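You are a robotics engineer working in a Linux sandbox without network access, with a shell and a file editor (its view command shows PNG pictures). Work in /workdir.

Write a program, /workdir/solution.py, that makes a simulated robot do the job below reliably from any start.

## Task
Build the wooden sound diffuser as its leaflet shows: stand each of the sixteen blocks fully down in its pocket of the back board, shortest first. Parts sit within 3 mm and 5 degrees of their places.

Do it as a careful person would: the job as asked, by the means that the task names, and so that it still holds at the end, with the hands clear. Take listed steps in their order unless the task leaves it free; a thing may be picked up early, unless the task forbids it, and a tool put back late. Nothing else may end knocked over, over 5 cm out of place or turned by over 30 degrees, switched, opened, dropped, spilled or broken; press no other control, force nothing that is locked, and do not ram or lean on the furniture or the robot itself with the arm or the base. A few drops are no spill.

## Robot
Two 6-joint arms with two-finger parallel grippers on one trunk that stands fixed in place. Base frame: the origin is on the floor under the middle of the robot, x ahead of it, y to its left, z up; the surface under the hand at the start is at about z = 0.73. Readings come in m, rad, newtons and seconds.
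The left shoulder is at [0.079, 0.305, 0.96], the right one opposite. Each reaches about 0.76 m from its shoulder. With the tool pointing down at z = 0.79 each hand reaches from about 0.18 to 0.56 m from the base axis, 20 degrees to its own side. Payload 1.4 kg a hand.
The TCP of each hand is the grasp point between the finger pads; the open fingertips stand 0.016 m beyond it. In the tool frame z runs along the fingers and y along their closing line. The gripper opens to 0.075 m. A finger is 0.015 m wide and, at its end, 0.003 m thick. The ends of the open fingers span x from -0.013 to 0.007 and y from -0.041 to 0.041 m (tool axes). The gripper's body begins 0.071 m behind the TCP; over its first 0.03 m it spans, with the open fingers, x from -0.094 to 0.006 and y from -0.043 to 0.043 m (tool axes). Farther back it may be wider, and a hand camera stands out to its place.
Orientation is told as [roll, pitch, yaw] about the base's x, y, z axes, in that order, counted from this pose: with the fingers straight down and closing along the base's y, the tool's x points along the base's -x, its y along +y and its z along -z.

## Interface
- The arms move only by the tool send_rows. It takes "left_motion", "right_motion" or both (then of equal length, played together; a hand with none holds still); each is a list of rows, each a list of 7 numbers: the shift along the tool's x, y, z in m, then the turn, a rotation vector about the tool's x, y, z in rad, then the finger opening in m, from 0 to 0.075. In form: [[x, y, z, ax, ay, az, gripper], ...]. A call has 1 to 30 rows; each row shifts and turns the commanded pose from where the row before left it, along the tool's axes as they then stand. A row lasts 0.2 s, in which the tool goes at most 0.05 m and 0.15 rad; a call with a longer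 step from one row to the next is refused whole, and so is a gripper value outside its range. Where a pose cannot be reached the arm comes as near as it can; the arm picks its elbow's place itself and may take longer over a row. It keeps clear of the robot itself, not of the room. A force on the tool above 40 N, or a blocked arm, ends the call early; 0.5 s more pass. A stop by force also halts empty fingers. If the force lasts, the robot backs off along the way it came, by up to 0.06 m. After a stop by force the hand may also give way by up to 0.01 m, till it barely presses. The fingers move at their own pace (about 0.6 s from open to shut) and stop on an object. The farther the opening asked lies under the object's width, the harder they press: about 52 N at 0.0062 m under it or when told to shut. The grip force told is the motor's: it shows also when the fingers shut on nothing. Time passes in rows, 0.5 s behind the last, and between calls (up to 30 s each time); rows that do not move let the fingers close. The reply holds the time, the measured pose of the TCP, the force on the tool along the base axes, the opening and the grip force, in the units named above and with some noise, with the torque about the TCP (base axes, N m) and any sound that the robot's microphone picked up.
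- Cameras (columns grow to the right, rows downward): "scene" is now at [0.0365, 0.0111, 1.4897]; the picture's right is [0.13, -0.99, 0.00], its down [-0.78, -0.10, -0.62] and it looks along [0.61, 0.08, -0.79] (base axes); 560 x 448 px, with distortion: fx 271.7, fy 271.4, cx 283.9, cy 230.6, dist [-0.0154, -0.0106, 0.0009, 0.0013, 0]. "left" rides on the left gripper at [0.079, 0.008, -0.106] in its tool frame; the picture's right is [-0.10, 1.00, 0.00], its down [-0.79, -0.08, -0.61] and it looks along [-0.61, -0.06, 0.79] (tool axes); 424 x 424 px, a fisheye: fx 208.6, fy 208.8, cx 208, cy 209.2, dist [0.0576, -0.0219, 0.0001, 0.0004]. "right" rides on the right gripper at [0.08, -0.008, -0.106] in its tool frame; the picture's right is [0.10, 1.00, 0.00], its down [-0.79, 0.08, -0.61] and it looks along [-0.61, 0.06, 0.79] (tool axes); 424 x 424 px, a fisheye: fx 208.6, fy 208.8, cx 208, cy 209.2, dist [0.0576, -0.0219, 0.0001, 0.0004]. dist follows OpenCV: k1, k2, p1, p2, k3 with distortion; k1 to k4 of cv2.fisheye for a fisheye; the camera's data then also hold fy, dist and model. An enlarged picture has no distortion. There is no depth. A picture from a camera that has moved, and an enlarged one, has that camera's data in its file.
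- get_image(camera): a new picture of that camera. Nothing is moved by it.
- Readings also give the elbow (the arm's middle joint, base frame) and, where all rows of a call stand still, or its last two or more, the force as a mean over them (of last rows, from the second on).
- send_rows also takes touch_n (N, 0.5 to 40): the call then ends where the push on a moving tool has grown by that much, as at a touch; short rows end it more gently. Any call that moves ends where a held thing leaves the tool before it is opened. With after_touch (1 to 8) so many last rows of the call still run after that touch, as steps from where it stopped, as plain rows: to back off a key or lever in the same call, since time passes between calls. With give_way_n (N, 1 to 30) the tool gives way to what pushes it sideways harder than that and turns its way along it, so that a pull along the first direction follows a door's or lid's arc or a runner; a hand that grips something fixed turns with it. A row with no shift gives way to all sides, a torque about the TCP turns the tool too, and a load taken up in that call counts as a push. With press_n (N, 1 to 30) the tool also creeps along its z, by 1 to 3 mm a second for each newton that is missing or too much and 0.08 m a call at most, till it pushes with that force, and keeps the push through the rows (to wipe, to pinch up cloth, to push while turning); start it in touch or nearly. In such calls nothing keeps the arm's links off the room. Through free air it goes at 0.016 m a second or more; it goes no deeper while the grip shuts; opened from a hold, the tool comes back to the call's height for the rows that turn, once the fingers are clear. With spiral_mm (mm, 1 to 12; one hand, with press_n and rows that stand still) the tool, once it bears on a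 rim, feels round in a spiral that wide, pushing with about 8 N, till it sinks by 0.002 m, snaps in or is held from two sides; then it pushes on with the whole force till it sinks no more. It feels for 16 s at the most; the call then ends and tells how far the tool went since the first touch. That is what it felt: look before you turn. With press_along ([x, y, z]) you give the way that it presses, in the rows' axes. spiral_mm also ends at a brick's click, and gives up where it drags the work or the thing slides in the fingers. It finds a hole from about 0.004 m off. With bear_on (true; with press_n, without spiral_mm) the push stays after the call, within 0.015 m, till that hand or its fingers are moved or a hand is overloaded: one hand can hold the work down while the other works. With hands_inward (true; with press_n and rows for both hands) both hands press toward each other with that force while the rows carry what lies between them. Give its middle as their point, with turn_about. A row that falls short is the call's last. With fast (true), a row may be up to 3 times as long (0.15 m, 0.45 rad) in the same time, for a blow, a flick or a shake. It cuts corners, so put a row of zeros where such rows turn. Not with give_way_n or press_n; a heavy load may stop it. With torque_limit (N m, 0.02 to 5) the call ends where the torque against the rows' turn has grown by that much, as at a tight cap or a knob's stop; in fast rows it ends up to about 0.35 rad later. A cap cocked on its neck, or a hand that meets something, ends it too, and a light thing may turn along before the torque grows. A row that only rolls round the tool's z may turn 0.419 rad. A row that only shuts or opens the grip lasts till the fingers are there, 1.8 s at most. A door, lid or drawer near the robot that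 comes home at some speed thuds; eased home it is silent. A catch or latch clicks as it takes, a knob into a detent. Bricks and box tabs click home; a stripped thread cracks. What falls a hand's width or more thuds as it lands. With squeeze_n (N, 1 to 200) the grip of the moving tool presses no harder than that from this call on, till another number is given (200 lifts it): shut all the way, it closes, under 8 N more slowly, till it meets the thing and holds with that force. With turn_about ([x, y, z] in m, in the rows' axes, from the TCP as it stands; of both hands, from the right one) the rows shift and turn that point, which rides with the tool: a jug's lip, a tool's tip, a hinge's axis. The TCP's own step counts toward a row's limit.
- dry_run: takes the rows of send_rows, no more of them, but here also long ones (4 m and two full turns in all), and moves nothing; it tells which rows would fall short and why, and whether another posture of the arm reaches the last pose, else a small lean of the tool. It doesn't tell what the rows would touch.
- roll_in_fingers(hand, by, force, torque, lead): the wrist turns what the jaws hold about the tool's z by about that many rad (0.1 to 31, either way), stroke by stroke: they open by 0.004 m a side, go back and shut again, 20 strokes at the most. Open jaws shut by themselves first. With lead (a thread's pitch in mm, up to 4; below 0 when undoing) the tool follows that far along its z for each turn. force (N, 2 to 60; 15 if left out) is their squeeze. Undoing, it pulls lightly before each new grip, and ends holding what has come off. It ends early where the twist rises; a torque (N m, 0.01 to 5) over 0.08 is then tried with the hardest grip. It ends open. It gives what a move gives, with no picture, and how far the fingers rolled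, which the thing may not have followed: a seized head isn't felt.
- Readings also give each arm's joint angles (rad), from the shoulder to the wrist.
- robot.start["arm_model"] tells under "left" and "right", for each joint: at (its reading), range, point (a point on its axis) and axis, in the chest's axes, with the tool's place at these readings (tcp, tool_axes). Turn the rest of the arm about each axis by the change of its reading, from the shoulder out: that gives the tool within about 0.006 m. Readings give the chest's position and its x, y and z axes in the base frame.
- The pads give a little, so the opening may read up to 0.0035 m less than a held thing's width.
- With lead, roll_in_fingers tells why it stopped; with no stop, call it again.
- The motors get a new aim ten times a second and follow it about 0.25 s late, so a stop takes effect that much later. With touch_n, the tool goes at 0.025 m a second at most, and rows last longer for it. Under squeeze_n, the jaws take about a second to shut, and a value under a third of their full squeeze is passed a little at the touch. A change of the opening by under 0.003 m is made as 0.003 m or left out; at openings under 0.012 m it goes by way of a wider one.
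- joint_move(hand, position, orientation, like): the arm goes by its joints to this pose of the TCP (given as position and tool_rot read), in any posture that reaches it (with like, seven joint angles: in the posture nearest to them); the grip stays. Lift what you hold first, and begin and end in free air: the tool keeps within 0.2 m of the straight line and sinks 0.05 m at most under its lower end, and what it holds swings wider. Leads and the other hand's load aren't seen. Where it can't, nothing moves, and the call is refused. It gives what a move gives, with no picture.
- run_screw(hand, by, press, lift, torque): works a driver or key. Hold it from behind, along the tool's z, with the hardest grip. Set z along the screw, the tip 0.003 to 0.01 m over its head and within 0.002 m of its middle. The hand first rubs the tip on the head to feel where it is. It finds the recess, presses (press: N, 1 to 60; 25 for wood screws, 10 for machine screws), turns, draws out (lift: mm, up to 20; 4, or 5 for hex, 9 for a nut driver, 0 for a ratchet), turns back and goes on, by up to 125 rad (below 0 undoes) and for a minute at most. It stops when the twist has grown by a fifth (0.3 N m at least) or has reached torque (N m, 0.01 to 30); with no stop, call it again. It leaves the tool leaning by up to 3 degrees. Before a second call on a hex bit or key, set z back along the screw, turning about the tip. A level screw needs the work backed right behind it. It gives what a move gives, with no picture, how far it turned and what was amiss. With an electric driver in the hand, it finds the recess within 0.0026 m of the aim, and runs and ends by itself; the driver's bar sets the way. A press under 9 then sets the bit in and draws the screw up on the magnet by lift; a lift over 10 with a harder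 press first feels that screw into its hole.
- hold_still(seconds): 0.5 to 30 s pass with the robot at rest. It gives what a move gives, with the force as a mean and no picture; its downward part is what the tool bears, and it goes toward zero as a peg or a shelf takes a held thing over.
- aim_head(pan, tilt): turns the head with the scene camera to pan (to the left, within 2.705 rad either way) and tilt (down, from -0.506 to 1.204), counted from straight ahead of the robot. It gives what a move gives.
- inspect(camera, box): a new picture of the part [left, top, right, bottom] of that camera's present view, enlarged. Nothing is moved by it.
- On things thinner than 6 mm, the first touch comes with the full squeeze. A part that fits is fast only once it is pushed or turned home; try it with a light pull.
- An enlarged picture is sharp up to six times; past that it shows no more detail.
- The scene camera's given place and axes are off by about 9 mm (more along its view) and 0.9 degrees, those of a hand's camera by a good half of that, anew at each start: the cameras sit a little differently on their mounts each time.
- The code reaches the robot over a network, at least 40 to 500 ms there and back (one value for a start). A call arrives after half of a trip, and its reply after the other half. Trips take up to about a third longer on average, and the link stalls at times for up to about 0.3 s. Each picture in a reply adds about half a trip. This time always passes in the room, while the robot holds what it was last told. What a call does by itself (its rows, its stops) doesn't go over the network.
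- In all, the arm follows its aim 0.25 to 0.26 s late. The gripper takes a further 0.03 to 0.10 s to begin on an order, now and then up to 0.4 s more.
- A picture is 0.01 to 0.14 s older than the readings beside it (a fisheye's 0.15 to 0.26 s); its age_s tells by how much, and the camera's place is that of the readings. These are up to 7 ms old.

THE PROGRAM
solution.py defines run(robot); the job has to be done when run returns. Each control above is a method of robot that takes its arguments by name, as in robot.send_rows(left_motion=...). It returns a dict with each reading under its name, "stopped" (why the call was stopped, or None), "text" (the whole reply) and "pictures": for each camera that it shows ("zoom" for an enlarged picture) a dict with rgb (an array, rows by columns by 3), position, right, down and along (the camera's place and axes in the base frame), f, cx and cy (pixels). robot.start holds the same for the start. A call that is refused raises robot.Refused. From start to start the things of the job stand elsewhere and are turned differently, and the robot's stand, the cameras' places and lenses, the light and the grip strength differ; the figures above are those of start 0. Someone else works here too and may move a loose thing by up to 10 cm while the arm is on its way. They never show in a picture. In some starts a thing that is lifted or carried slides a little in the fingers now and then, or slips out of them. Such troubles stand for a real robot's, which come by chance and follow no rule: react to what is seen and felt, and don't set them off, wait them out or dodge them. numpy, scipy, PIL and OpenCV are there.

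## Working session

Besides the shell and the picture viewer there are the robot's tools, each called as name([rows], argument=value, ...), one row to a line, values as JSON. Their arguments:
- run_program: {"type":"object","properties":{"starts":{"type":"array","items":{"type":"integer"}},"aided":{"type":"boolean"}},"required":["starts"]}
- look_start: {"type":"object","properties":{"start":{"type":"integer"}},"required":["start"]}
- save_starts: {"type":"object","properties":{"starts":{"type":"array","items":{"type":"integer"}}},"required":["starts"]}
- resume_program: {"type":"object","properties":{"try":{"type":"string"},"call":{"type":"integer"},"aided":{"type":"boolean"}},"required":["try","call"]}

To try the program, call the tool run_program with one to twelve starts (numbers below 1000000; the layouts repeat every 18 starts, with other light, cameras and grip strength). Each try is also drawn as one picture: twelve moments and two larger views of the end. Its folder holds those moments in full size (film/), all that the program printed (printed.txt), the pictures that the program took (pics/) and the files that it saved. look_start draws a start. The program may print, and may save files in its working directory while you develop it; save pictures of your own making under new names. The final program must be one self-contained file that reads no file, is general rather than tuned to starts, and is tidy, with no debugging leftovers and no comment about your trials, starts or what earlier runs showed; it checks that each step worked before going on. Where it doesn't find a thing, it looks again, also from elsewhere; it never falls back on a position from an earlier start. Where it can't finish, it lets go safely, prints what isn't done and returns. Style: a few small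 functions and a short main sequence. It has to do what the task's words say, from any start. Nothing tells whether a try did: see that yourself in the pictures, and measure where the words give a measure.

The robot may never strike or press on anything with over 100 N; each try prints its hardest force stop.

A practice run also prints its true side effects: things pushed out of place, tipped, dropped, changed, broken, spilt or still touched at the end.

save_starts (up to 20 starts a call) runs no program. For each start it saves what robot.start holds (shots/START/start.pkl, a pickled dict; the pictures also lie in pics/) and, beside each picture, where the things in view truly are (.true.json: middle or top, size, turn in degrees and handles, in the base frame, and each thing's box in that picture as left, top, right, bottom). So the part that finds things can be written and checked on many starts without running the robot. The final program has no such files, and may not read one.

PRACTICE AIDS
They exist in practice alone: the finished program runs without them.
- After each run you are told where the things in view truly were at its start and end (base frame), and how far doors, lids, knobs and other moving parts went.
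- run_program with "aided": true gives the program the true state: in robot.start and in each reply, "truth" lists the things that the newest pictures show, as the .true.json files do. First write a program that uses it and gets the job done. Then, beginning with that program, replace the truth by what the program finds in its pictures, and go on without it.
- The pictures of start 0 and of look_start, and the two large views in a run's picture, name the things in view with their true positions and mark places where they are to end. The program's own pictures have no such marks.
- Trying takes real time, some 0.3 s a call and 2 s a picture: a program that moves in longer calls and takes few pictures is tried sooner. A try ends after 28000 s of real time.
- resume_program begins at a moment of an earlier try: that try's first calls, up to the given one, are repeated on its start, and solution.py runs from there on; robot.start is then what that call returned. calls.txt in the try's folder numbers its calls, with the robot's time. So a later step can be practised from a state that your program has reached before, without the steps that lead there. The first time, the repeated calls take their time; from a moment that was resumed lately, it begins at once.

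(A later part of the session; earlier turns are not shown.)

run_program(starts=[540,541,542,543,544,545,546,547,548,549,550,551])

```text
start 540: the program ran to its end; ended at 974 s after 616 calls; force stops 0; side effects: none; picture: runs/040_start540/film.png
truly, at the start (base frame, m): pale diffuser block middle [0.551, -0.213, 0.745], turned 97.0 degrees; pale diffuser block middle [0.586, -0.146, 0.745], turned -133.0 degrees; pale diffuser block middle [0.306, 0.13, 0.745], turned -100.0 degrees; pale diffuser block middle [0.592, -0.324, 0.745], turned 144.0 degrees; orange diffuser block middle [0.592, 0.196, 0.755], turned 45.0 degrees; orange diffuser block middle [0.454, -0.336, 0.755], turned 69.0 degrees; orange diffuser block middle [0.293, -0.2, 0.755], turned 63.0 degrees; orange diffuser block middle [0.327, 0.224, 0.755], turned -82.0 degrees; teal diffuser block middle [0.488, 0.133, 0.765], turned -56.0 degrees; teal diffuser block middle [0.46, -0.266, 0.765], turned -25.0 degrees; teal diffuser block middle [0.319, -0.296, 0.765], turned 146.0 degrees; teal diffuser block middle [0.494, 0.214, 0.765], turned 100.0 degrees; dark diffuser block middle [0.376, -0.213, 0.775], turned -95.0 degrees; dark diffuser block middle [0.562, 0.122, 0.775], turned -144.0 degrees; dark diffuser block middle [0.378, 0.118, 0.775], turned 22.0 degrees; dark diffuser block middle [0.574, 0.005, 0.775], turned -111.0 degrees
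truly, at the end (base frame, m): pale diffuser block middle [0.353, -0.069, 0.76], turned -180.0 degrees; pale diffuser block middle [0.398, -0.025, 0.76], turned -180.0 degrees; pale diffuser block middle [0.442, 0.02, 0.76], turned -90.0 degrees; pale diffuser block middle [0.488, -0.114, 0.76], turned 180.0 degrees; orange diffuser block middle [0.397, -0.07, 0.77], turned 0.0 degrees; orange diffuser block middle [0.442, -0.114, 0.77], turned -1.0 degrees; orange diffuser block middle [0.487, -0.025, 0.77], turned -1.0 degrees; orange diffuser block middle [0.353, 0.02, 0.77], turned -91.0 degrees; teal diffuser block middle [0.398, 0.02, 0.78], turned -91.0 degrees; teal diffuser block middle [0.487, -0.069, 0.78], turned 0.0 degrees; teal diffuser block middle [0.443, -0.025, 0.78], turned 90.0 degrees; teal diffuser block middle [0.353, -0.114, 0.78], turned 89.0 degrees; dark diffuser block middle [0.398, -0.114, 0.79], turned -90.0 degrees; dark diffuser block middle [0.353, -0.025, 0.79], turned 180.0 degrees; dark diffuser block middle [0.443, -0.07, 0.79], turned 90.0 degrees; dark diffuser block middle [0.487, 0.02, 0.79], turned -89.0 degrees
Trying anew: the block turns between the fingers.
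All sixteen blocks are in their pockets.

start 541: the program ran to its end; ended at 1401 s after 834 calls; force stops 0; side effects: none; picture: runs/040_start541/film.png
truly, at the start (base frame, m): pale diffuser block middle [0.568, -0.334, 0.745], turned 166.0 degrees; pale diffuser block middle [0.431, 0.11, 0.745], turned -92.0 degrees; pale diffuser block middle [0.412, 0.19, 0.745], turned 89.0 degrees; pale diffuser block middle [0.594, -0.21, 0.745], turned -98.0 degrees; orange diffuser block middle [0.592, 0.147, 0.755], turned -146.0 degrees; orange diffuser block middle [0.304, -0.29, 0.755], turned -137.0 degrees; orange diffuser block middle [0.519, -0.205, 0.755], turned 3.0 degrees; orange diffuser block middle [0.588, 0.033, 0.755], turned -59.0 degrees; teal diffuser block middle [0.456, -0.235, 0.765], turned -160.0 degrees; teal diffuser block middle [0.379, -0.21, 0.765], turned 20.0 degrees; teal diffuser block middle [0.293, -0.212, 0.765], turned -73.0 degrees; teal diffuser block middle [0.302, 0.122, 0.765], turned 1.0 degrees; dark diffuser block middle [0.422, -0.32, 0.775], turned 14.0 degrees; dark diffuser block middle [0.362, 0.127, 0.775], turned 78.0 degrees; dark diffuser block middle [0.493, 0.133, 0.775], turned 8.0 degrees; dark diffuser block middle [0.567, -0.086, 0.775], turned -100.0 degrees
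truly, at the end (base frame, m): pale diffuser block middle [0.443, 0.021, 0.76], turned -180.0 degrees; pale diffuser block middle [0.353, -0.069, 0.76], turned 180.0 degrees; pale diffuser block middle [0.398, -0.025, 0.76], turned -90.0 degrees; pale diffuser block middle [0.487, -0.114, 0.76], turned -90.0 degrees; orange diffuser block middle [0.353, 0.02, 0.77], turned 90.0 degrees; orange diffuser block middle [0.443, -0.114, 0.77], turned -90.0 degrees; orange diffuser block middle [0.398, -0.069, 0.77], turned 90.0 degrees; orange diffuser block middle [0.487, -0.024, 0.77], turned -90.0 degrees; teal diffuser block middle [0.443, -0.024, 0.78], turned -180.0 degrees; teal diffuser block middle [0.487, -0.069, 0.78], turned 0.0 degrees; teal diffuser block middle [0.353, -0.114, 0.78], turned -90.0 degrees; teal diffuser block middle [0.398, 0.02, 0.78], turned 90.0 degrees; dark diffuser block middle [0.442, -0.069, 0.79], turned 0.0 degrees; dark diffuser block middle [0.353, -0.025, 0.79], turned 0.0 degrees; dark diffuser block middle [0.487, 0.02, 0.79], turned 0.0 degrees; dark diffuser block middle [0.398, -0.114, 0.79], turned -90.0 degrees
Trying anew: the block is no longer where it was.
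All sixteen blocks are in their pockets.

start 542: the program ran to its end; ended at 1045 s after 535 calls; force stops 0; side effects: none; picture: runs/040_start542/film.png
truly, at the start (base frame, m): pale diffuser block middle [0.576, -0.211, 0.745], turned 51.0 degrees; pale diffuser block middle [0.398, 0.113, 0.745], turned 101.0 degrees; pale diffuser block middle [0.587, 0.103, 0.745], turned -160.0 degrees; pale diffuser block middle [0.59, -0.318, 0.745], turned -164.0 degrees; orange diffuser block middle [0.476, 0.185, 0.755], turned -71.0 degrees; orange diffuser block middle [0.462, -0.213, 0.755], turned 164.0 degrees; orange diffuser block middle [0.326, -0.32, 0.755], turned 143.0 degrees; orange diffuser block middle [0.374, 0.205, 0.755], turned 32.0 degrees; teal diffuser block middle [0.581, 0.0, 0.765], turned 51.0 degrees; teal diffuser block middle [0.378, -0.228, 0.765], turned 175.0 degrees; teal diffuser block middle [0.298, -0.247, 0.765], turned -53.0 degrees; teal diffuser block middle [0.503, 0.112, 0.765], turned 3.0 degrees; dark diffuser block middle [0.429, -0.311, 0.775], turned -15.0 degrees; dark diffuser block middle [0.275, 0.12, 0.775], turned -173.0 degrees; dark diffuser block middle [0.266, 0.194, 0.775], turned 179.0 degrees; dark diffuser block middle [0.585, -0.085, 0.775], turned -91.0 degrees
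truly, at the end (base frame, m): pale diffuser block middle [0.487, -0.114, 0.76], turned 0.0 degrees; pale diffuser block middle [0.398, -0.025, 0.76], turned 90.0 degrees; pale diffuser block middle [0.443, 0.02, 0.76], turned 180.0 degrees; pale diffuser block middle [0.353, -0.07, 0.76], turned 0.0 degrees; orange diffuser block middle [0.487, -0.025, 0.77], turned 0.0 degrees; orange diffuser block middle [0.398, -0.07, 0.77], turned -90.0 degrees; orange diffuser block middle [0.443, -0.114, 0.77], turned -179.0 degrees; orange diffuser block middle [0.353, 0.02, 0.77], turned -1.0 degrees; teal diffuser block middle [0.443, -0.025, 0.78], turned 90.0 degrees; teal diffuser block middle [0.488, -0.07, 0.78], turned -90.0 degrees; teal diffuser block middle [0.353, -0.114, 0.78], turned -90.0 degrees; teal diffuser block middle [0.398, 0.02, 0.78], turned 0.0 degrees; dark diffuser block middle [0.443, -0.07, 0.79], turned -90.0 degrees; dark diffuser block middle [0.353, -0.025, 0.79], turned -180.0 degrees; dark diffuser block middle [0.488, 0.02, 0.79], turned -90.0 degrees; dark diffuser block middle [0.398, -0.114, 0.79], turned -90.0 degrees
All sixteen blocks are in their pockets.

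start 543: the program ran to its end; ended at 994 s after 621 calls; force stops 0; side effects: none; picture: runs/040_start543/film.png
truly, at the start (base frame, m): pale diffuser block middle [0.314, -0.106, 0.745], turned -77.0 degrees; pale diffuser block middle [0.477, 0.15, 0.745], turned -114.0 degrees; pale diffuser block middle [0.387, 0.221, 0.745], turned -116.0 degrees; pale diffuser block middle [0.48, -0.207, 0.745], turned 136.0 degrees; orange diffuser block middle [0.541, 0.267, 0.755], turned 25.0 degrees; orange diffuser block middle [0.622, -0.17, 0.755], turned -32.0 degrees; orange diffuser block middle [0.619, -0.28, 0.755], turned -120.0 degrees; orange diffuser block middle [0.627, 0.041, 0.755], turned -95.0 degrees; teal diffuser block middle [0.544, 0.2, 0.765], turned -96.0 degrees; teal diffuser block middle [0.367, 0.143, 0.765], turned -180.0 degrees; teal diffuser block middle [0.345, -0.219, 0.765], turned -73.0 degrees; teal diffuser block middle [0.632, 0.101, 0.765], turned -1.0 degrees; dark diffuser block middle [0.553, -0.166, 0.775], turned -19.0 degrees; dark diffuser block middle [0.477, 0.222, 0.775], turned -90.0 degrees; dark diffuser block middle [0.615, 0.224, 0.775], turned 66.0 degrees; dark diffuser block middle [0.634, -0.034, 0.775], turned -83.0 degrees
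truly, at the end (base frame, m): pale diffuser block middle [0.403, -0.019, 0.76], turned -90.0 degrees; pale diffuser block middle [0.493, 0.07, 0.76], turned 0.0 degrees; pale diffuser block middle [0.448, 0.025, 0.76], turned -91.0 degrees; pale diffuser block middle [0.538, -0.064, 0.76], turned 89.0 degrees; orange diffuser block middle [0.403, 0.07, 0.77], turned -91.0 degrees; orange diffuser block middle [0.448, -0.019, 0.77], turned 90.0 degrees; orange diffuser block middle [0.493, -0.064, 0.77], turned -90.0 degrees; orange diffuser block middle [0.538, 0.025, 0.77], turned -90.0 degrees; teal diffuser block middle [0.448, 0.07, 0.78], turned -91.0 degrees; teal diffuser block middle [0.403, -0.064, 0.78], turned 180.0 degrees; teal diffuser block middle [0.538, -0.019, 0.78], turned -90.0 degrees; teal diffuser block middle [0.493, 0.025, 0.78], turned 0.0 degrees; dark diffuser block middle [0.448, -0.064, 0.79], turned 0.0 degrees; dark diffuser block middle [0.403, 0.025, 0.79], turned 180.0 degrees; dark diffuser block middle [0.537, 0.07, 0.79], turned 90.0 degrees; dark diffuser block middle [0.493, -0.019, 0.79], turned -90.0 degrees
All sixteen blocks are in their pockets.

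start 544: the program ran to its end; ended at 1020 s after 592 calls; force stops 0; side effects: none; picture: runs/040_start544/film.png
truly, at the start (base frame, m): pale diffuser block middle [0.344, -0.193, 0.745], turned -12.0 degrees; pale diffuser block middle [0.474, 0.177, 0.745], turned 137.0 degrees; pale diffuser block middle [0.315, 0.114, 0.745], turned -38.0 degrees; pale diffuser block middle [0.476, -0.212, 0.745], turned -31.0 degrees; orange diffuser block middle [0.383, 0.12, 0.755], turned -91.0 degrees; orange diffuser block middle [0.182, -0.228, 0.755], turned -156.0 degrees; orange diffuser block middle [0.184, -0.373, 0.755], turned 0.0 degrees; orange diffuser block middle [0.488, 0.01, 0.755], turned -90.0 degrees; teal diffuser block middle [0.477, -0.085, 0.765], turned 156.0 degrees; teal diffuser block middle [0.504, -0.301, 0.765], turned 82.0 degrees; teal diffuser block middle [0.253, -0.207, 0.765], turned -138.0 degrees; teal diffuser block middle [0.477, 0.094, 0.765], turned 132.0 degrees; dark diffuser block middle [0.248, -0.331, 0.775], turned 111.0 degrees; dark diffuser block middle [0.387, 0.185, 0.775], turned -88.0 degrees; dark diffuser block middle [0.234, 0.143, 0.775], turned -19.0 degrees; dark diffuser block middle [0.411, -0.265, 0.775], turned -179.0 degrees
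truly, at the end (base frame, m): pale diffuser block middle [0.387, -0.115, 0.76], turned -90.0 degrees; pale diffuser block middle [0.253, -0.069, 0.76], turned 0.0 degrees; pale diffuser block middle [0.343, 0.02, 0.76], turned -90.0 degrees; pale diffuser block middle [0.298, -0.025, 0.76], turned 0.0 degrees; orange diffuser block middle [0.387, -0.025, 0.77], turned -91.0 degrees; orange diffuser block middle [0.342, -0.114, 0.77], turned -90.0 degrees; orange diffuser block middle [0.298, -0.069, 0.77], turned 0.0 degrees; orange diffuser block middle [0.253, 0.02, 0.77], turned -90.0 degrees; teal diffuser block middle [0.387, -0.069, 0.78], turned -180.0 degrees; teal diffuser block middle [0.342, -0.025, 0.78], turned 0.0 degrees; teal diffuser block middle [0.253, -0.114, 0.78], turned 90.0 degrees; teal diffuser block middle [0.298, 0.02, 0.78], turned -180.0 degrees; dark diffuser block middle [0.298, -0.114, 0.79], turned 91.0 degrees; dark diffuser block middle [0.387, 0.02, 0.79], turned -90.0 degrees; dark diffuser block middle [0.253, -0.025, 0.79], turned -90.0 degrees; dark diffuser block middle [0.343, -0.069, 0.79], turned 180.0 degrees
All sixteen blocks are in their pockets.

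start 545: the program ran to its end; ended at 963 s after 632 calls; force stops 0; side effects: none; picture: runs/040_start545/film.png
truly, at the start (base frame, m): pale diffuser block middle [0.508, -0.295, 0.745], turned -60.0 degrees; pale diffuser block middle [0.574, 0.223, 0.745], turned 75.0 degrees; pale diffuser block middle [0.358, 0.205, 0.745], turned -104.0 degrees; pale diffuser block middle [0.597, -0.168, 0.745], turned -97.0 degrees; orange diffuser block middle [0.566, 0.002, 0.755], turned 174.0 degrees; orange diffuser block middle [0.292, -0.37, 0.755], turned -105.0 degrees; orange diffuser block middle [0.3, -0.217, 0.755], turned -162.0 degrees; orange diffuser block middle [0.589, -0.238, 0.755], turned -112.0 degrees; teal diffuser block middle [0.487, 0.113, 0.765], turned -81.0 degrees; teal diffuser block middle [0.404, -0.32, 0.765], turned -71.0 degrees; teal diffuser block middle [0.292, -0.299, 0.765], turned 32.0 degrees; teal diffuser block middle [0.588, 0.097, 0.765], turned 132.0 degrees; dark diffuser block middle [0.432, -0.233, 0.775], turned -106.0 degrees; dark diffuser block middle [0.452, 0.209, 0.775], turned -87.0 degrees; dark diffuser block middle [0.286, 0.117, 0.775], turned 84.0 degrees; dark diffuser block middle [0.589, -0.081, 0.775], turned -122.0 degrees
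truly, at the end (base frame, m): pale diffuser block middle [0.353, -0.069, 0.76], turned 0.0 degrees; pale diffuser block middle [0.443, 0.02, 0.76], turned 90.0 degrees; pale diffuser block middle [0.398, -0.025, 0.76], turned -90.0 degrees; pale diffuser block middle [0.487, -0.114, 0.76], turned -90.0 degrees; orange diffuser block middle [0.488, -0.025, 0.77], turned 179.0 degrees; orange diffuser block middle [0.398, -0.069, 0.77], turned -90.0 degrees; orange diffuser block middle [0.442, -0.114, 0.77], turned 90.0 degrees; orange diffuser block middle [0.353, 0.02, 0.77], turned 0.0 degrees; teal diffuser block middle [0.398, 0.02, 0.78], turned -90.0 degrees; teal diffuser block middle [0.487, -0.07, 0.78], turned 90.0 degrees; teal diffuser block middle [0.353, -0.114, 0.78], turned 0.0 degrees; teal diffuser block middle [0.443, -0.025, 0.78], turned 90.0 degrees; dark diffuser block middle [0.443, -0.069, 0.79], turned -90.0 degrees; dark diffuser block middle [0.353, -0.025, 0.79], turned -180.0 degrees; dark diffuser block middle [0.398, -0.114, 0.79], turned 0.0 degrees; dark diffuser block middle [0.487, 0.02, 0.79], turned -180.0 degrees
Trying anew: the block is no longer where it was.
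All sixteen blocks are in their pockets.

start 546: the program ran to its end; ended at 1153 s after 712 calls; force stops 0; side effects: none; picture: runs/040_start546/film.png
truly, at the start (base frame, m): pale diffuser block middle [0.45, -0.273, 0.745], turned -147.0 degrees; pale diffuser block middle [0.469, 0.2, 0.745], turned -80.0 degrees; pale diffuser block middle [0.283, 0.119, 0.745], turned 66.0 degrees; pale diffuser block middle [0.372, -0.305, 0.745], turned -65.0 degrees; orange diffuser block middle [0.307, 0.186, 0.755], turned 5.0 degrees; orange diffuser block middle [0.358, -0.208, 0.755], turned -90.0 degrees; orange diffuser block middle [0.241, -0.206, 0.755], turned 5.0 degrees; orange diffuser block middle [0.5, 0.12, 0.755], turned -126.0 degrees; teal diffuser block middle [0.537, 0.203, 0.765], turned 98.0 degrees; teal diffuser block middle [0.226, -0.295, 0.765], turned -60.0 degrees; teal diffuser block middle [0.297, -0.276, 0.765], turned 112.0 degrees; teal diffuser block middle [0.52, 0.002, 0.765], turned 22.0 degrees; dark diffuser block middle [0.465, -0.193, 0.775], turned 111.0 degrees; dark diffuser block middle [0.378, 0.193, 0.775], turned 26.0 degrees; dark diffuser block middle [0.428, 0.129, 0.775], turned 171.0 degrees; dark diffuser block middle [0.529, -0.274, 0.775], turned 56.0 degrees
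truly, at the end (base frame, m): pale diffuser block middle [0.348, -0.024, 0.76], turned -90.0 degrees; pale diffuser block middle [0.303, -0.069, 0.76], turned -180.0 degrees; pale diffuser block middle [0.392, 0.021, 0.76], turned 179.0 degrees; pale diffuser block middle [0.438, -0.114, 0.76], turned 90.0 degrees; orange diffuser block middle [0.438, -0.025, 0.77], turned 0.0 degrees; orange diffuser block middle [0.393, -0.114, 0.77], turned -180.0 degrees; orange diffuser block middle [0.348, -0.069, 0.77], turned -1.0 degrees; orange diffuser block middle [0.303, 0.02, 0.77], turned 91.0 degrees; teal diffuser block middle [0.303, -0.114, 0.78], turned 0.0 degrees; teal diffuser block middle [0.393, -0.024, 0.78], turned -90.0 degrees; teal diffuser block middle [0.438, -0.069, 0.78], turned -180.0 degrees; teal diffuser block middle [0.348, 0.021, 0.78], turned 0.0 degrees; dark diffuser block middle [0.393, -0.069, 0.79], turned 90.0 degrees; dark diffuser block middle [0.303, -0.024, 0.79], turned 0.0 degrees; dark diffuser block middle [0.437, 0.02, 0.79], turned 180.0 degrees; dark diffuser block middle [0.348, -0.114, 0.79], turned 0.0 degrees
Trying anew: the block is no longer where it was.
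Trying anew: stopped in row 7 (right hand): the held thing left the tool; the commanded pose is now the measured one.
All sixteen blocks are in their pockets.

start 547: the program ran to its end; ended at 1060 s after 587 calls; force stops 0; side effects: none; picture: runs/040_start547/film.png
truly, at the start (base frame, m): pale diffuser block middle [0.578, -0.244, 0.745], turned 151.0 degrees; pale diffuser block middle [0.437, 0.209, 0.745], turned -83.0 degrees; pale diffuser block middle [0.357, 0.22, 0.745], turned -162.0 degrees; pale diffuser block middle [0.659, -0.318, 0.745], turned 123.0 degrees; orange diffuser block middle [0.521, 0.202, 0.755], turned -74.0 degrees; orange diffuser block middle [0.471, -0.327, 0.755], turned -179.0 degrees; orange diffuser block middle [0.274, -0.352, 0.755], turned -114.0 degrees; orange diffuser block middle [0.435, 0.101, 0.755], turned -108.0 degrees; teal diffuser block middle [0.5, 0.113, 0.765], turned -87.0 degrees; teal diffuser block middle [0.482, -0.246, 0.765], turned 165.0 degrees; teal diffuser block middle [0.298, -0.23, 0.765], turned -140.0 degrees; teal diffuser block middle [0.585, 0.096, 0.765], turned 176.0 degrees; dark diffuser block middle [0.392, -0.211, 0.775], turned -177.0 degrees; dark diffuser block middle [0.599, 0.172, 0.775], turned -9.0 degrees; dark diffuser block middle [0.338, 0.147, 0.775], turned 55.0 degrees; dark diffuser block middle [0.575, -0.012, 0.775], turned 6.0 degrees
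truly, at the end (base frame, m): pale diffuser block middle [0.488, -0.114, 0.76], turned 180.0 degrees; pale diffuser block middle [0.398, -0.025, 0.76], turned -90.0 degrees; pale diffuser block middle [0.442, 0.02, 0.76], turned 180.0 degrees; pale diffuser block middle [0.353, -0.07, 0.76], turned 0.0 degrees; orange diffuser block middle [0.488, -0.025, 0.77], turned -90.0 degrees; orange diffuser block middle [0.398, -0.07, 0.77], turned -179.0 degrees; orange diffuser block middle [0.443, -0.114, 0.77], turned 180.0 degrees; orange diffuser block middle [0.353, 0.02, 0.77], turned -90.0 degrees; teal diffuser block middle [0.353, -0.115, 0.78], turned -180.0 degrees; teal diffuser block middle [0.488, -0.07, 0.78], turned -180.0 degrees; teal diffuser block middle [0.443, -0.025, 0.78], turned -90.0 degrees; teal diffuser block middle [0.398, 0.02, 0.78], turned 180.0 degrees; dark diffuser block middle [0.398, -0.115, 0.79], turned -180.0 degrees; dark diffuser block middle [0.487, 0.02, 0.79], turned 0.0 degrees; dark diffuser block middle [0.443, -0.07, 0.79], turned 0.0 degrees; dark diffuser block middle [0.353, -0.025, 0.79], turned 90.0 degrees
All sixteen blocks are in their pockets.

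start 548: the program ran to its end; ended at 1213 s after 759 calls; force stops 0; side effects: none; picture: runs/040_start548/film.png
truly, at the start (base frame, m): pale diffuser block middle [0.585, 0.03, 0.745], turned -11.0 degrees; pale diffuser block middle [0.43, 0.215, 0.745], turned -21.0 degrees; pale diffuser block middle [0.331, 0.118, 0.745], turned -131.0 degrees; pale diffuser block middle [0.577, -0.273, 0.745], turned -105.0 degrees; orange diffuser block middle [0.496, 0.128, 0.755], turned -55.0 degrees; orange diffuser block middle [0.591, -0.133, 0.755], turned -3.0 degrees; orange diffuser block middle [0.322, -0.205, 0.755], turned 178.0 degrees; orange diffuser block middle [0.564, -0.053, 0.755], turned -1.0 degrees; teal diffuser block middle [0.659, 0.221, 0.765], turned -128.0 degrees; teal diffuser block middle [0.29, -0.368, 0.765], turned 36.0 degrees; teal diffuser block middle [0.306, -0.299, 0.765], turned 113.0 degrees; teal diffuser block middle [0.602, 0.093, 0.765], turned -90.0 degrees; dark diffuser block middle [0.504, -0.269, 0.775], turned -141.0 degrees; dark diffuser block middle [0.405, 0.152, 0.775], turned -92.0 degrees; dark diffuser block middle [0.342, 0.201, 0.775], turned -13.0 degrees; dark diffuser block middle [0.596, 0.152, 0.775], turned -98.0 degrees
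truly, at the end (base frame, m): pale diffuser block middle [0.488, -0.114, 0.76], turned -90.0 degrees; pale diffuser block middle [0.398, -0.025, 0.76], turned -90.0 degrees; pale diffuser block middle [0.442, 0.02, 0.76], turned 0.0 degrees; pale diffuser block middle [0.353, -0.07, 0.76], turned -91.0 degrees; orange diffuser block middle [0.353, 0.02, 0.77], turned 1.0 degrees; orange diffuser block middle [0.487, -0.025, 0.77], turned 0.0 degrees; orange diffuser block middle [0.443, -0.115, 0.77], turned 90.0 degrees; orange diffuser block middle [0.398, -0.07, 0.77], turned 90.0 degrees; teal diffuser block middle [0.353, -0.115, 0.78], turned -180.0 degrees; teal diffuser block middle [0.443, -0.025, 0.78], turned 90.0 degrees; teal diffuser block middle [0.488, -0.069, 0.78], turned 180.0 degrees; teal diffuser block middle [0.398, 0.02, 0.78], turned 180.0 degrees; dark diffuser block middle [0.398, -0.114, 0.79], turned 180.0 degrees; dark diffuser block middle [0.488, 0.02, 0.79], turned -90.0 degrees; dark diffuser block middle [0.353, -0.025, 0.79], turned -90.0 degrees; dark diffuser block middle [0.443, -0.07, 0.79], turned -90.0 degrees
Trying anew: stopped in row 18 (left hand): the held thing left the tool; the commanded pose is now the measured one.
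Trying anew: the block turns between the fingers.
All sixteen blocks are in their pockets.

start 549: the program ran to its end; ended at 1125 s after 692 calls; force stops 0; side effects: none; picture: runs/040_start549/film.png
truly, at the start (base frame, m): pale diffuser block middle [0.629, -0.182, 0.745], turned 57.0 degrees; pale diffuser block middle [0.425, 0.113, 0.745], turned -79.0 degrees; pale diffuser block middle [0.336, 0.185, 0.745], turned 86.0 degrees; pale diffuser block middle [0.638, -0.107, 0.745], turned 40.0 degrees; orange diffuser block middle [0.318, 0.121, 0.755], turned 52.0 degrees; orange diffuser block middle [0.481, -0.291, 0.755], turned 84.0 degrees; orange diffuser block middle [0.542, -0.217, 0.755], turned -128.0 degrees; orange diffuser block middle [0.614, -0.021, 0.755], turned 3.0 degrees; teal diffuser block middle [0.487, 0.112, 0.765], turned -99.0 degrees; teal diffuser block middle [0.399, -0.216, 0.765], turned -173.0 degrees; teal diffuser block middle [0.4, -0.287, 0.765], turned -49.0 degrees; teal diffuser block middle [0.618, 0.071, 0.765], turned -172.0 degrees; dark diffuser block middle [0.466, -0.204, 0.775], turned -102.0 degrees; dark diffuser block middle [0.535, 0.202, 0.775], turned 13.0 degrees; dark diffuser block middle [0.405, 0.193, 0.775], turned 100.0 degrees; dark diffuser block middle [0.612, -0.305, 0.775], turned 87.0 degrees
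truly, at the end (base frame, m): pale diffuser block middle [0.537, -0.114, 0.76], turned 90.0 degrees; pale diffuser block middle [0.493, 0.02, 0.76], turned -89.0 degrees; pale diffuser block middle [0.403, -0.07, 0.76], turned 90.0 degrees; pale diffuser block middle [0.447, -0.025, 0.76], turned 90.0 degrees; orange diffuser block middle [0.403, 0.02, 0.77], turned 90.0 degrees; orange diffuser block middle [0.448, -0.07, 0.77], turned -180.0 degrees; orange diffuser block middle [0.493, -0.114, 0.77], turned -90.0 degrees; orange diffuser block middle [0.537, -0.025, 0.77], turned 0.0 degrees; teal diffuser block middle [0.448, 0.02, 0.78], turned 0.0 degrees; teal diffuser block middle [0.493, -0.024, 0.78], turned -180.0 degrees; teal diffuser block middle [0.537, -0.069, 0.78], turned 0.0 degrees; teal diffuser block middle [0.403, -0.115, 0.78], turned 90.0 degrees; dark diffuser block middle [0.448, -0.114, 0.79], turned -90.0 degrees; dark diffuser block middle [0.538, 0.02, 0.79], turned 0.0 degrees; dark diffuser block middle [0.403, -0.025, 0.79], turned 0.0 degrees; dark diffuser block middle [0.493, -0.069, 0.79], turned 180.0 degrees
Trying anew: there is no room for the hand.
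All sixteen blocks are in their pockets.

start 550: the program ran to its end; ended at 939 s after 546 calls; force stops 0; side effects: none; picture: runs/040_start550/film.png
truly, at the start (base frame, m): pale diffuser block middle [0.514, -0.21, 0.745], turned -87.0 degrees; pale diffuser block middle [0.596, -0.061, 0.745], turned 27.0 degrees; pale diffuser block middle [0.338, 0.194, 0.745], turned 111.0 degrees; pale diffuser block middle [0.577, -0.179, 0.745], turned -157.0 degrees; orange diffuser block middle [0.427, 0.126, 0.755], turned -159.0 degrees; orange diffuser block middle [0.421, -0.196, 0.755], turned 24.0 degrees; orange diffuser block middle [0.283, -0.313, 0.755], turned 92.0 degrees; orange diffuser block middle [0.551, -0.274, 0.755], turned -119.0 degrees; teal diffuser block middle [0.602, 0.204, 0.765], turned -88.0 degrees; teal diffuser block middle [0.284, -0.208, 0.765], turned -61.0 degrees; teal diffuser block middle [0.39, -0.328, 0.765], turned -68.0 degrees; teal diffuser block middle [0.583, 0.084, 0.765], turned -74.0 degrees; dark diffuser block middle [0.462, -0.307, 0.775], turned -84.0 degrees; dark diffuser block middle [0.423, 0.204, 0.775], turned 142.0 degrees; dark diffuser block middle [0.528, 0.183, 0.775], turned 180.0 degrees; dark diffuser block middle [0.5, 0.115, 0.775], turned 55.0 degrees
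truly, at the end (base frame, m): pale diffuser block middle [0.353, -0.069, 0.76], turned -180.0 degrees; pale diffuser block middle [0.398, -0.024, 0.76], turned 90.0 degrees; pale diffuser block middle [0.443, 0.02, 0.76], turned 90.0 degrees; pale diffuser block middle [0.488, -0.114, 0.76], turned -180.0 degrees; orange diffuser block middle [0.488, -0.025, 0.77], turned 180.0 degrees; orange diffuser block middle [0.442, -0.114, 0.77], turned 90.0 degrees; orange diffuser block middle [0.398, -0.069, 0.77], turned 180.0 degrees; orange diffuser block middle [0.353, 0.02, 0.77], turned -90.0 degrees; teal diffuser block middle [0.398, 0.02, 0.78], turned -180.0 degrees; teal diffuser block middle [0.487, -0.069, 0.78], turned 0.0 degrees; teal diffuser block middle [0.442, -0.025, 0.78], turned -90.0 degrees; teal diffuser block middle [0.353, -0.114, 0.78], turned 180.0 degrees; dark diffuser block middle [0.398, -0.114, 0.79], turned 0.0 degrees; dark diffuser block middle [0.353, -0.025, 0.79], turned 89.0 degrees; dark diffuser block middle [0.488, 0.02, 0.79], turned -90.0 degrees; dark diffuser block middle [0.443, -0.069, 0.79], turned 0.0 degrees
All sixteen blocks are in their pockets.

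start 551: the program ran to its end; ended at 1035 s after 671 calls; force stops 0; side effects: none; picture: runs/040_start551/film.png
truly, at the start (base frame, m): pale diffuser block middle [0.455, -0.196, 0.745], turned -22.0 degrees; pale diffuser block middle [0.285, 0.128, 0.745], turned 19.0 degrees; pale diffuser block middle [0.649, 0.191, 0.745], turned 162.0 degrees; pale diffuser block middle [0.579, -0.158, 0.745], turned -167.0 degrees; orange diffuser block middle [0.578, -0.063, 0.755], turned 163.0 degrees; orange diffuser block middle [0.536, -0.271, 0.755], turned -72.0 degrees; orange diffuser block middle [0.322, -0.315, 0.755], turned 55.0 degrees; orange diffuser block middle [0.34, 0.194, 0.755], turned 87.0 degrees; teal diffuser block middle [0.403, 0.209, 0.765], turned 109.0 degrees; teal diffuser block middle [0.285, -0.235, 0.765], turned -80.0 degrees; teal diffuser block middle [0.459, -0.271, 0.765], turned 32.0 degrees; teal diffuser block middle [0.578, 0.076, 0.765], turned -53.0 degrees; dark diffuser block middle [0.576, -0.337, 0.775], turned -6.0 degrees; dark diffuser block middle [0.493, 0.198, 0.775], turned -61.0 degrees; dark diffuser block middle [0.371, 0.123, 0.775], turned -92.0 degrees; dark diffuser block middle [0.478, 0.122, 0.775], turned -167.0 degrees
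truly, at the end (base frame, m): pale diffuser block middle [0.353, -0.069, 0.76], turned -90.0 degrees; pale diffuser block middle [0.398, -0.025, 0.76], turned 90.0 degrees; pale diffuser block middle [0.443, 0.02, 0.76], turned 180.0 degrees; pale diffuser block middle [0.488, -0.114, 0.76], turned 180.0 degrees; orange diffuser block middle [0.487, -0.024, 0.77], turned -180.0 degrees; orange diffuser block middle [0.397, -0.07, 0.77], turned 90.0 degrees; orange diffuser block middle [0.443, -0.114, 0.77], turned 0.0 degrees; orange diffuser block middle [0.353, 0.02, 0.77], turned -1.0 degrees; teal diffuser block middle [0.398, 0.02, 0.78], turned 90.0 degrees; teal diffuser block middle [0.488, -0.07, 0.78], turned -90.0 degrees; teal diffuser block middle [0.353, -0.114, 0.78], turned 0.0 degrees; teal diffuser block middle [0.442, -0.025, 0.78], turned 0.0 degrees; dark diffuser block middle [0.442, -0.069, 0.79], turned 0.0 degrees; dark diffuser block middle [0.353, -0.025, 0.79], turned -180.0 degrees; dark diffuser block middle [0.398, -0.114, 0.79], turned 180.0 degrees; dark diffuser block middle [0.487, 0.02, 0.79], turned 180.0 degrees
Trying anew: the block is no longer where it was.
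All sixteen blocks are in their pockets.
```

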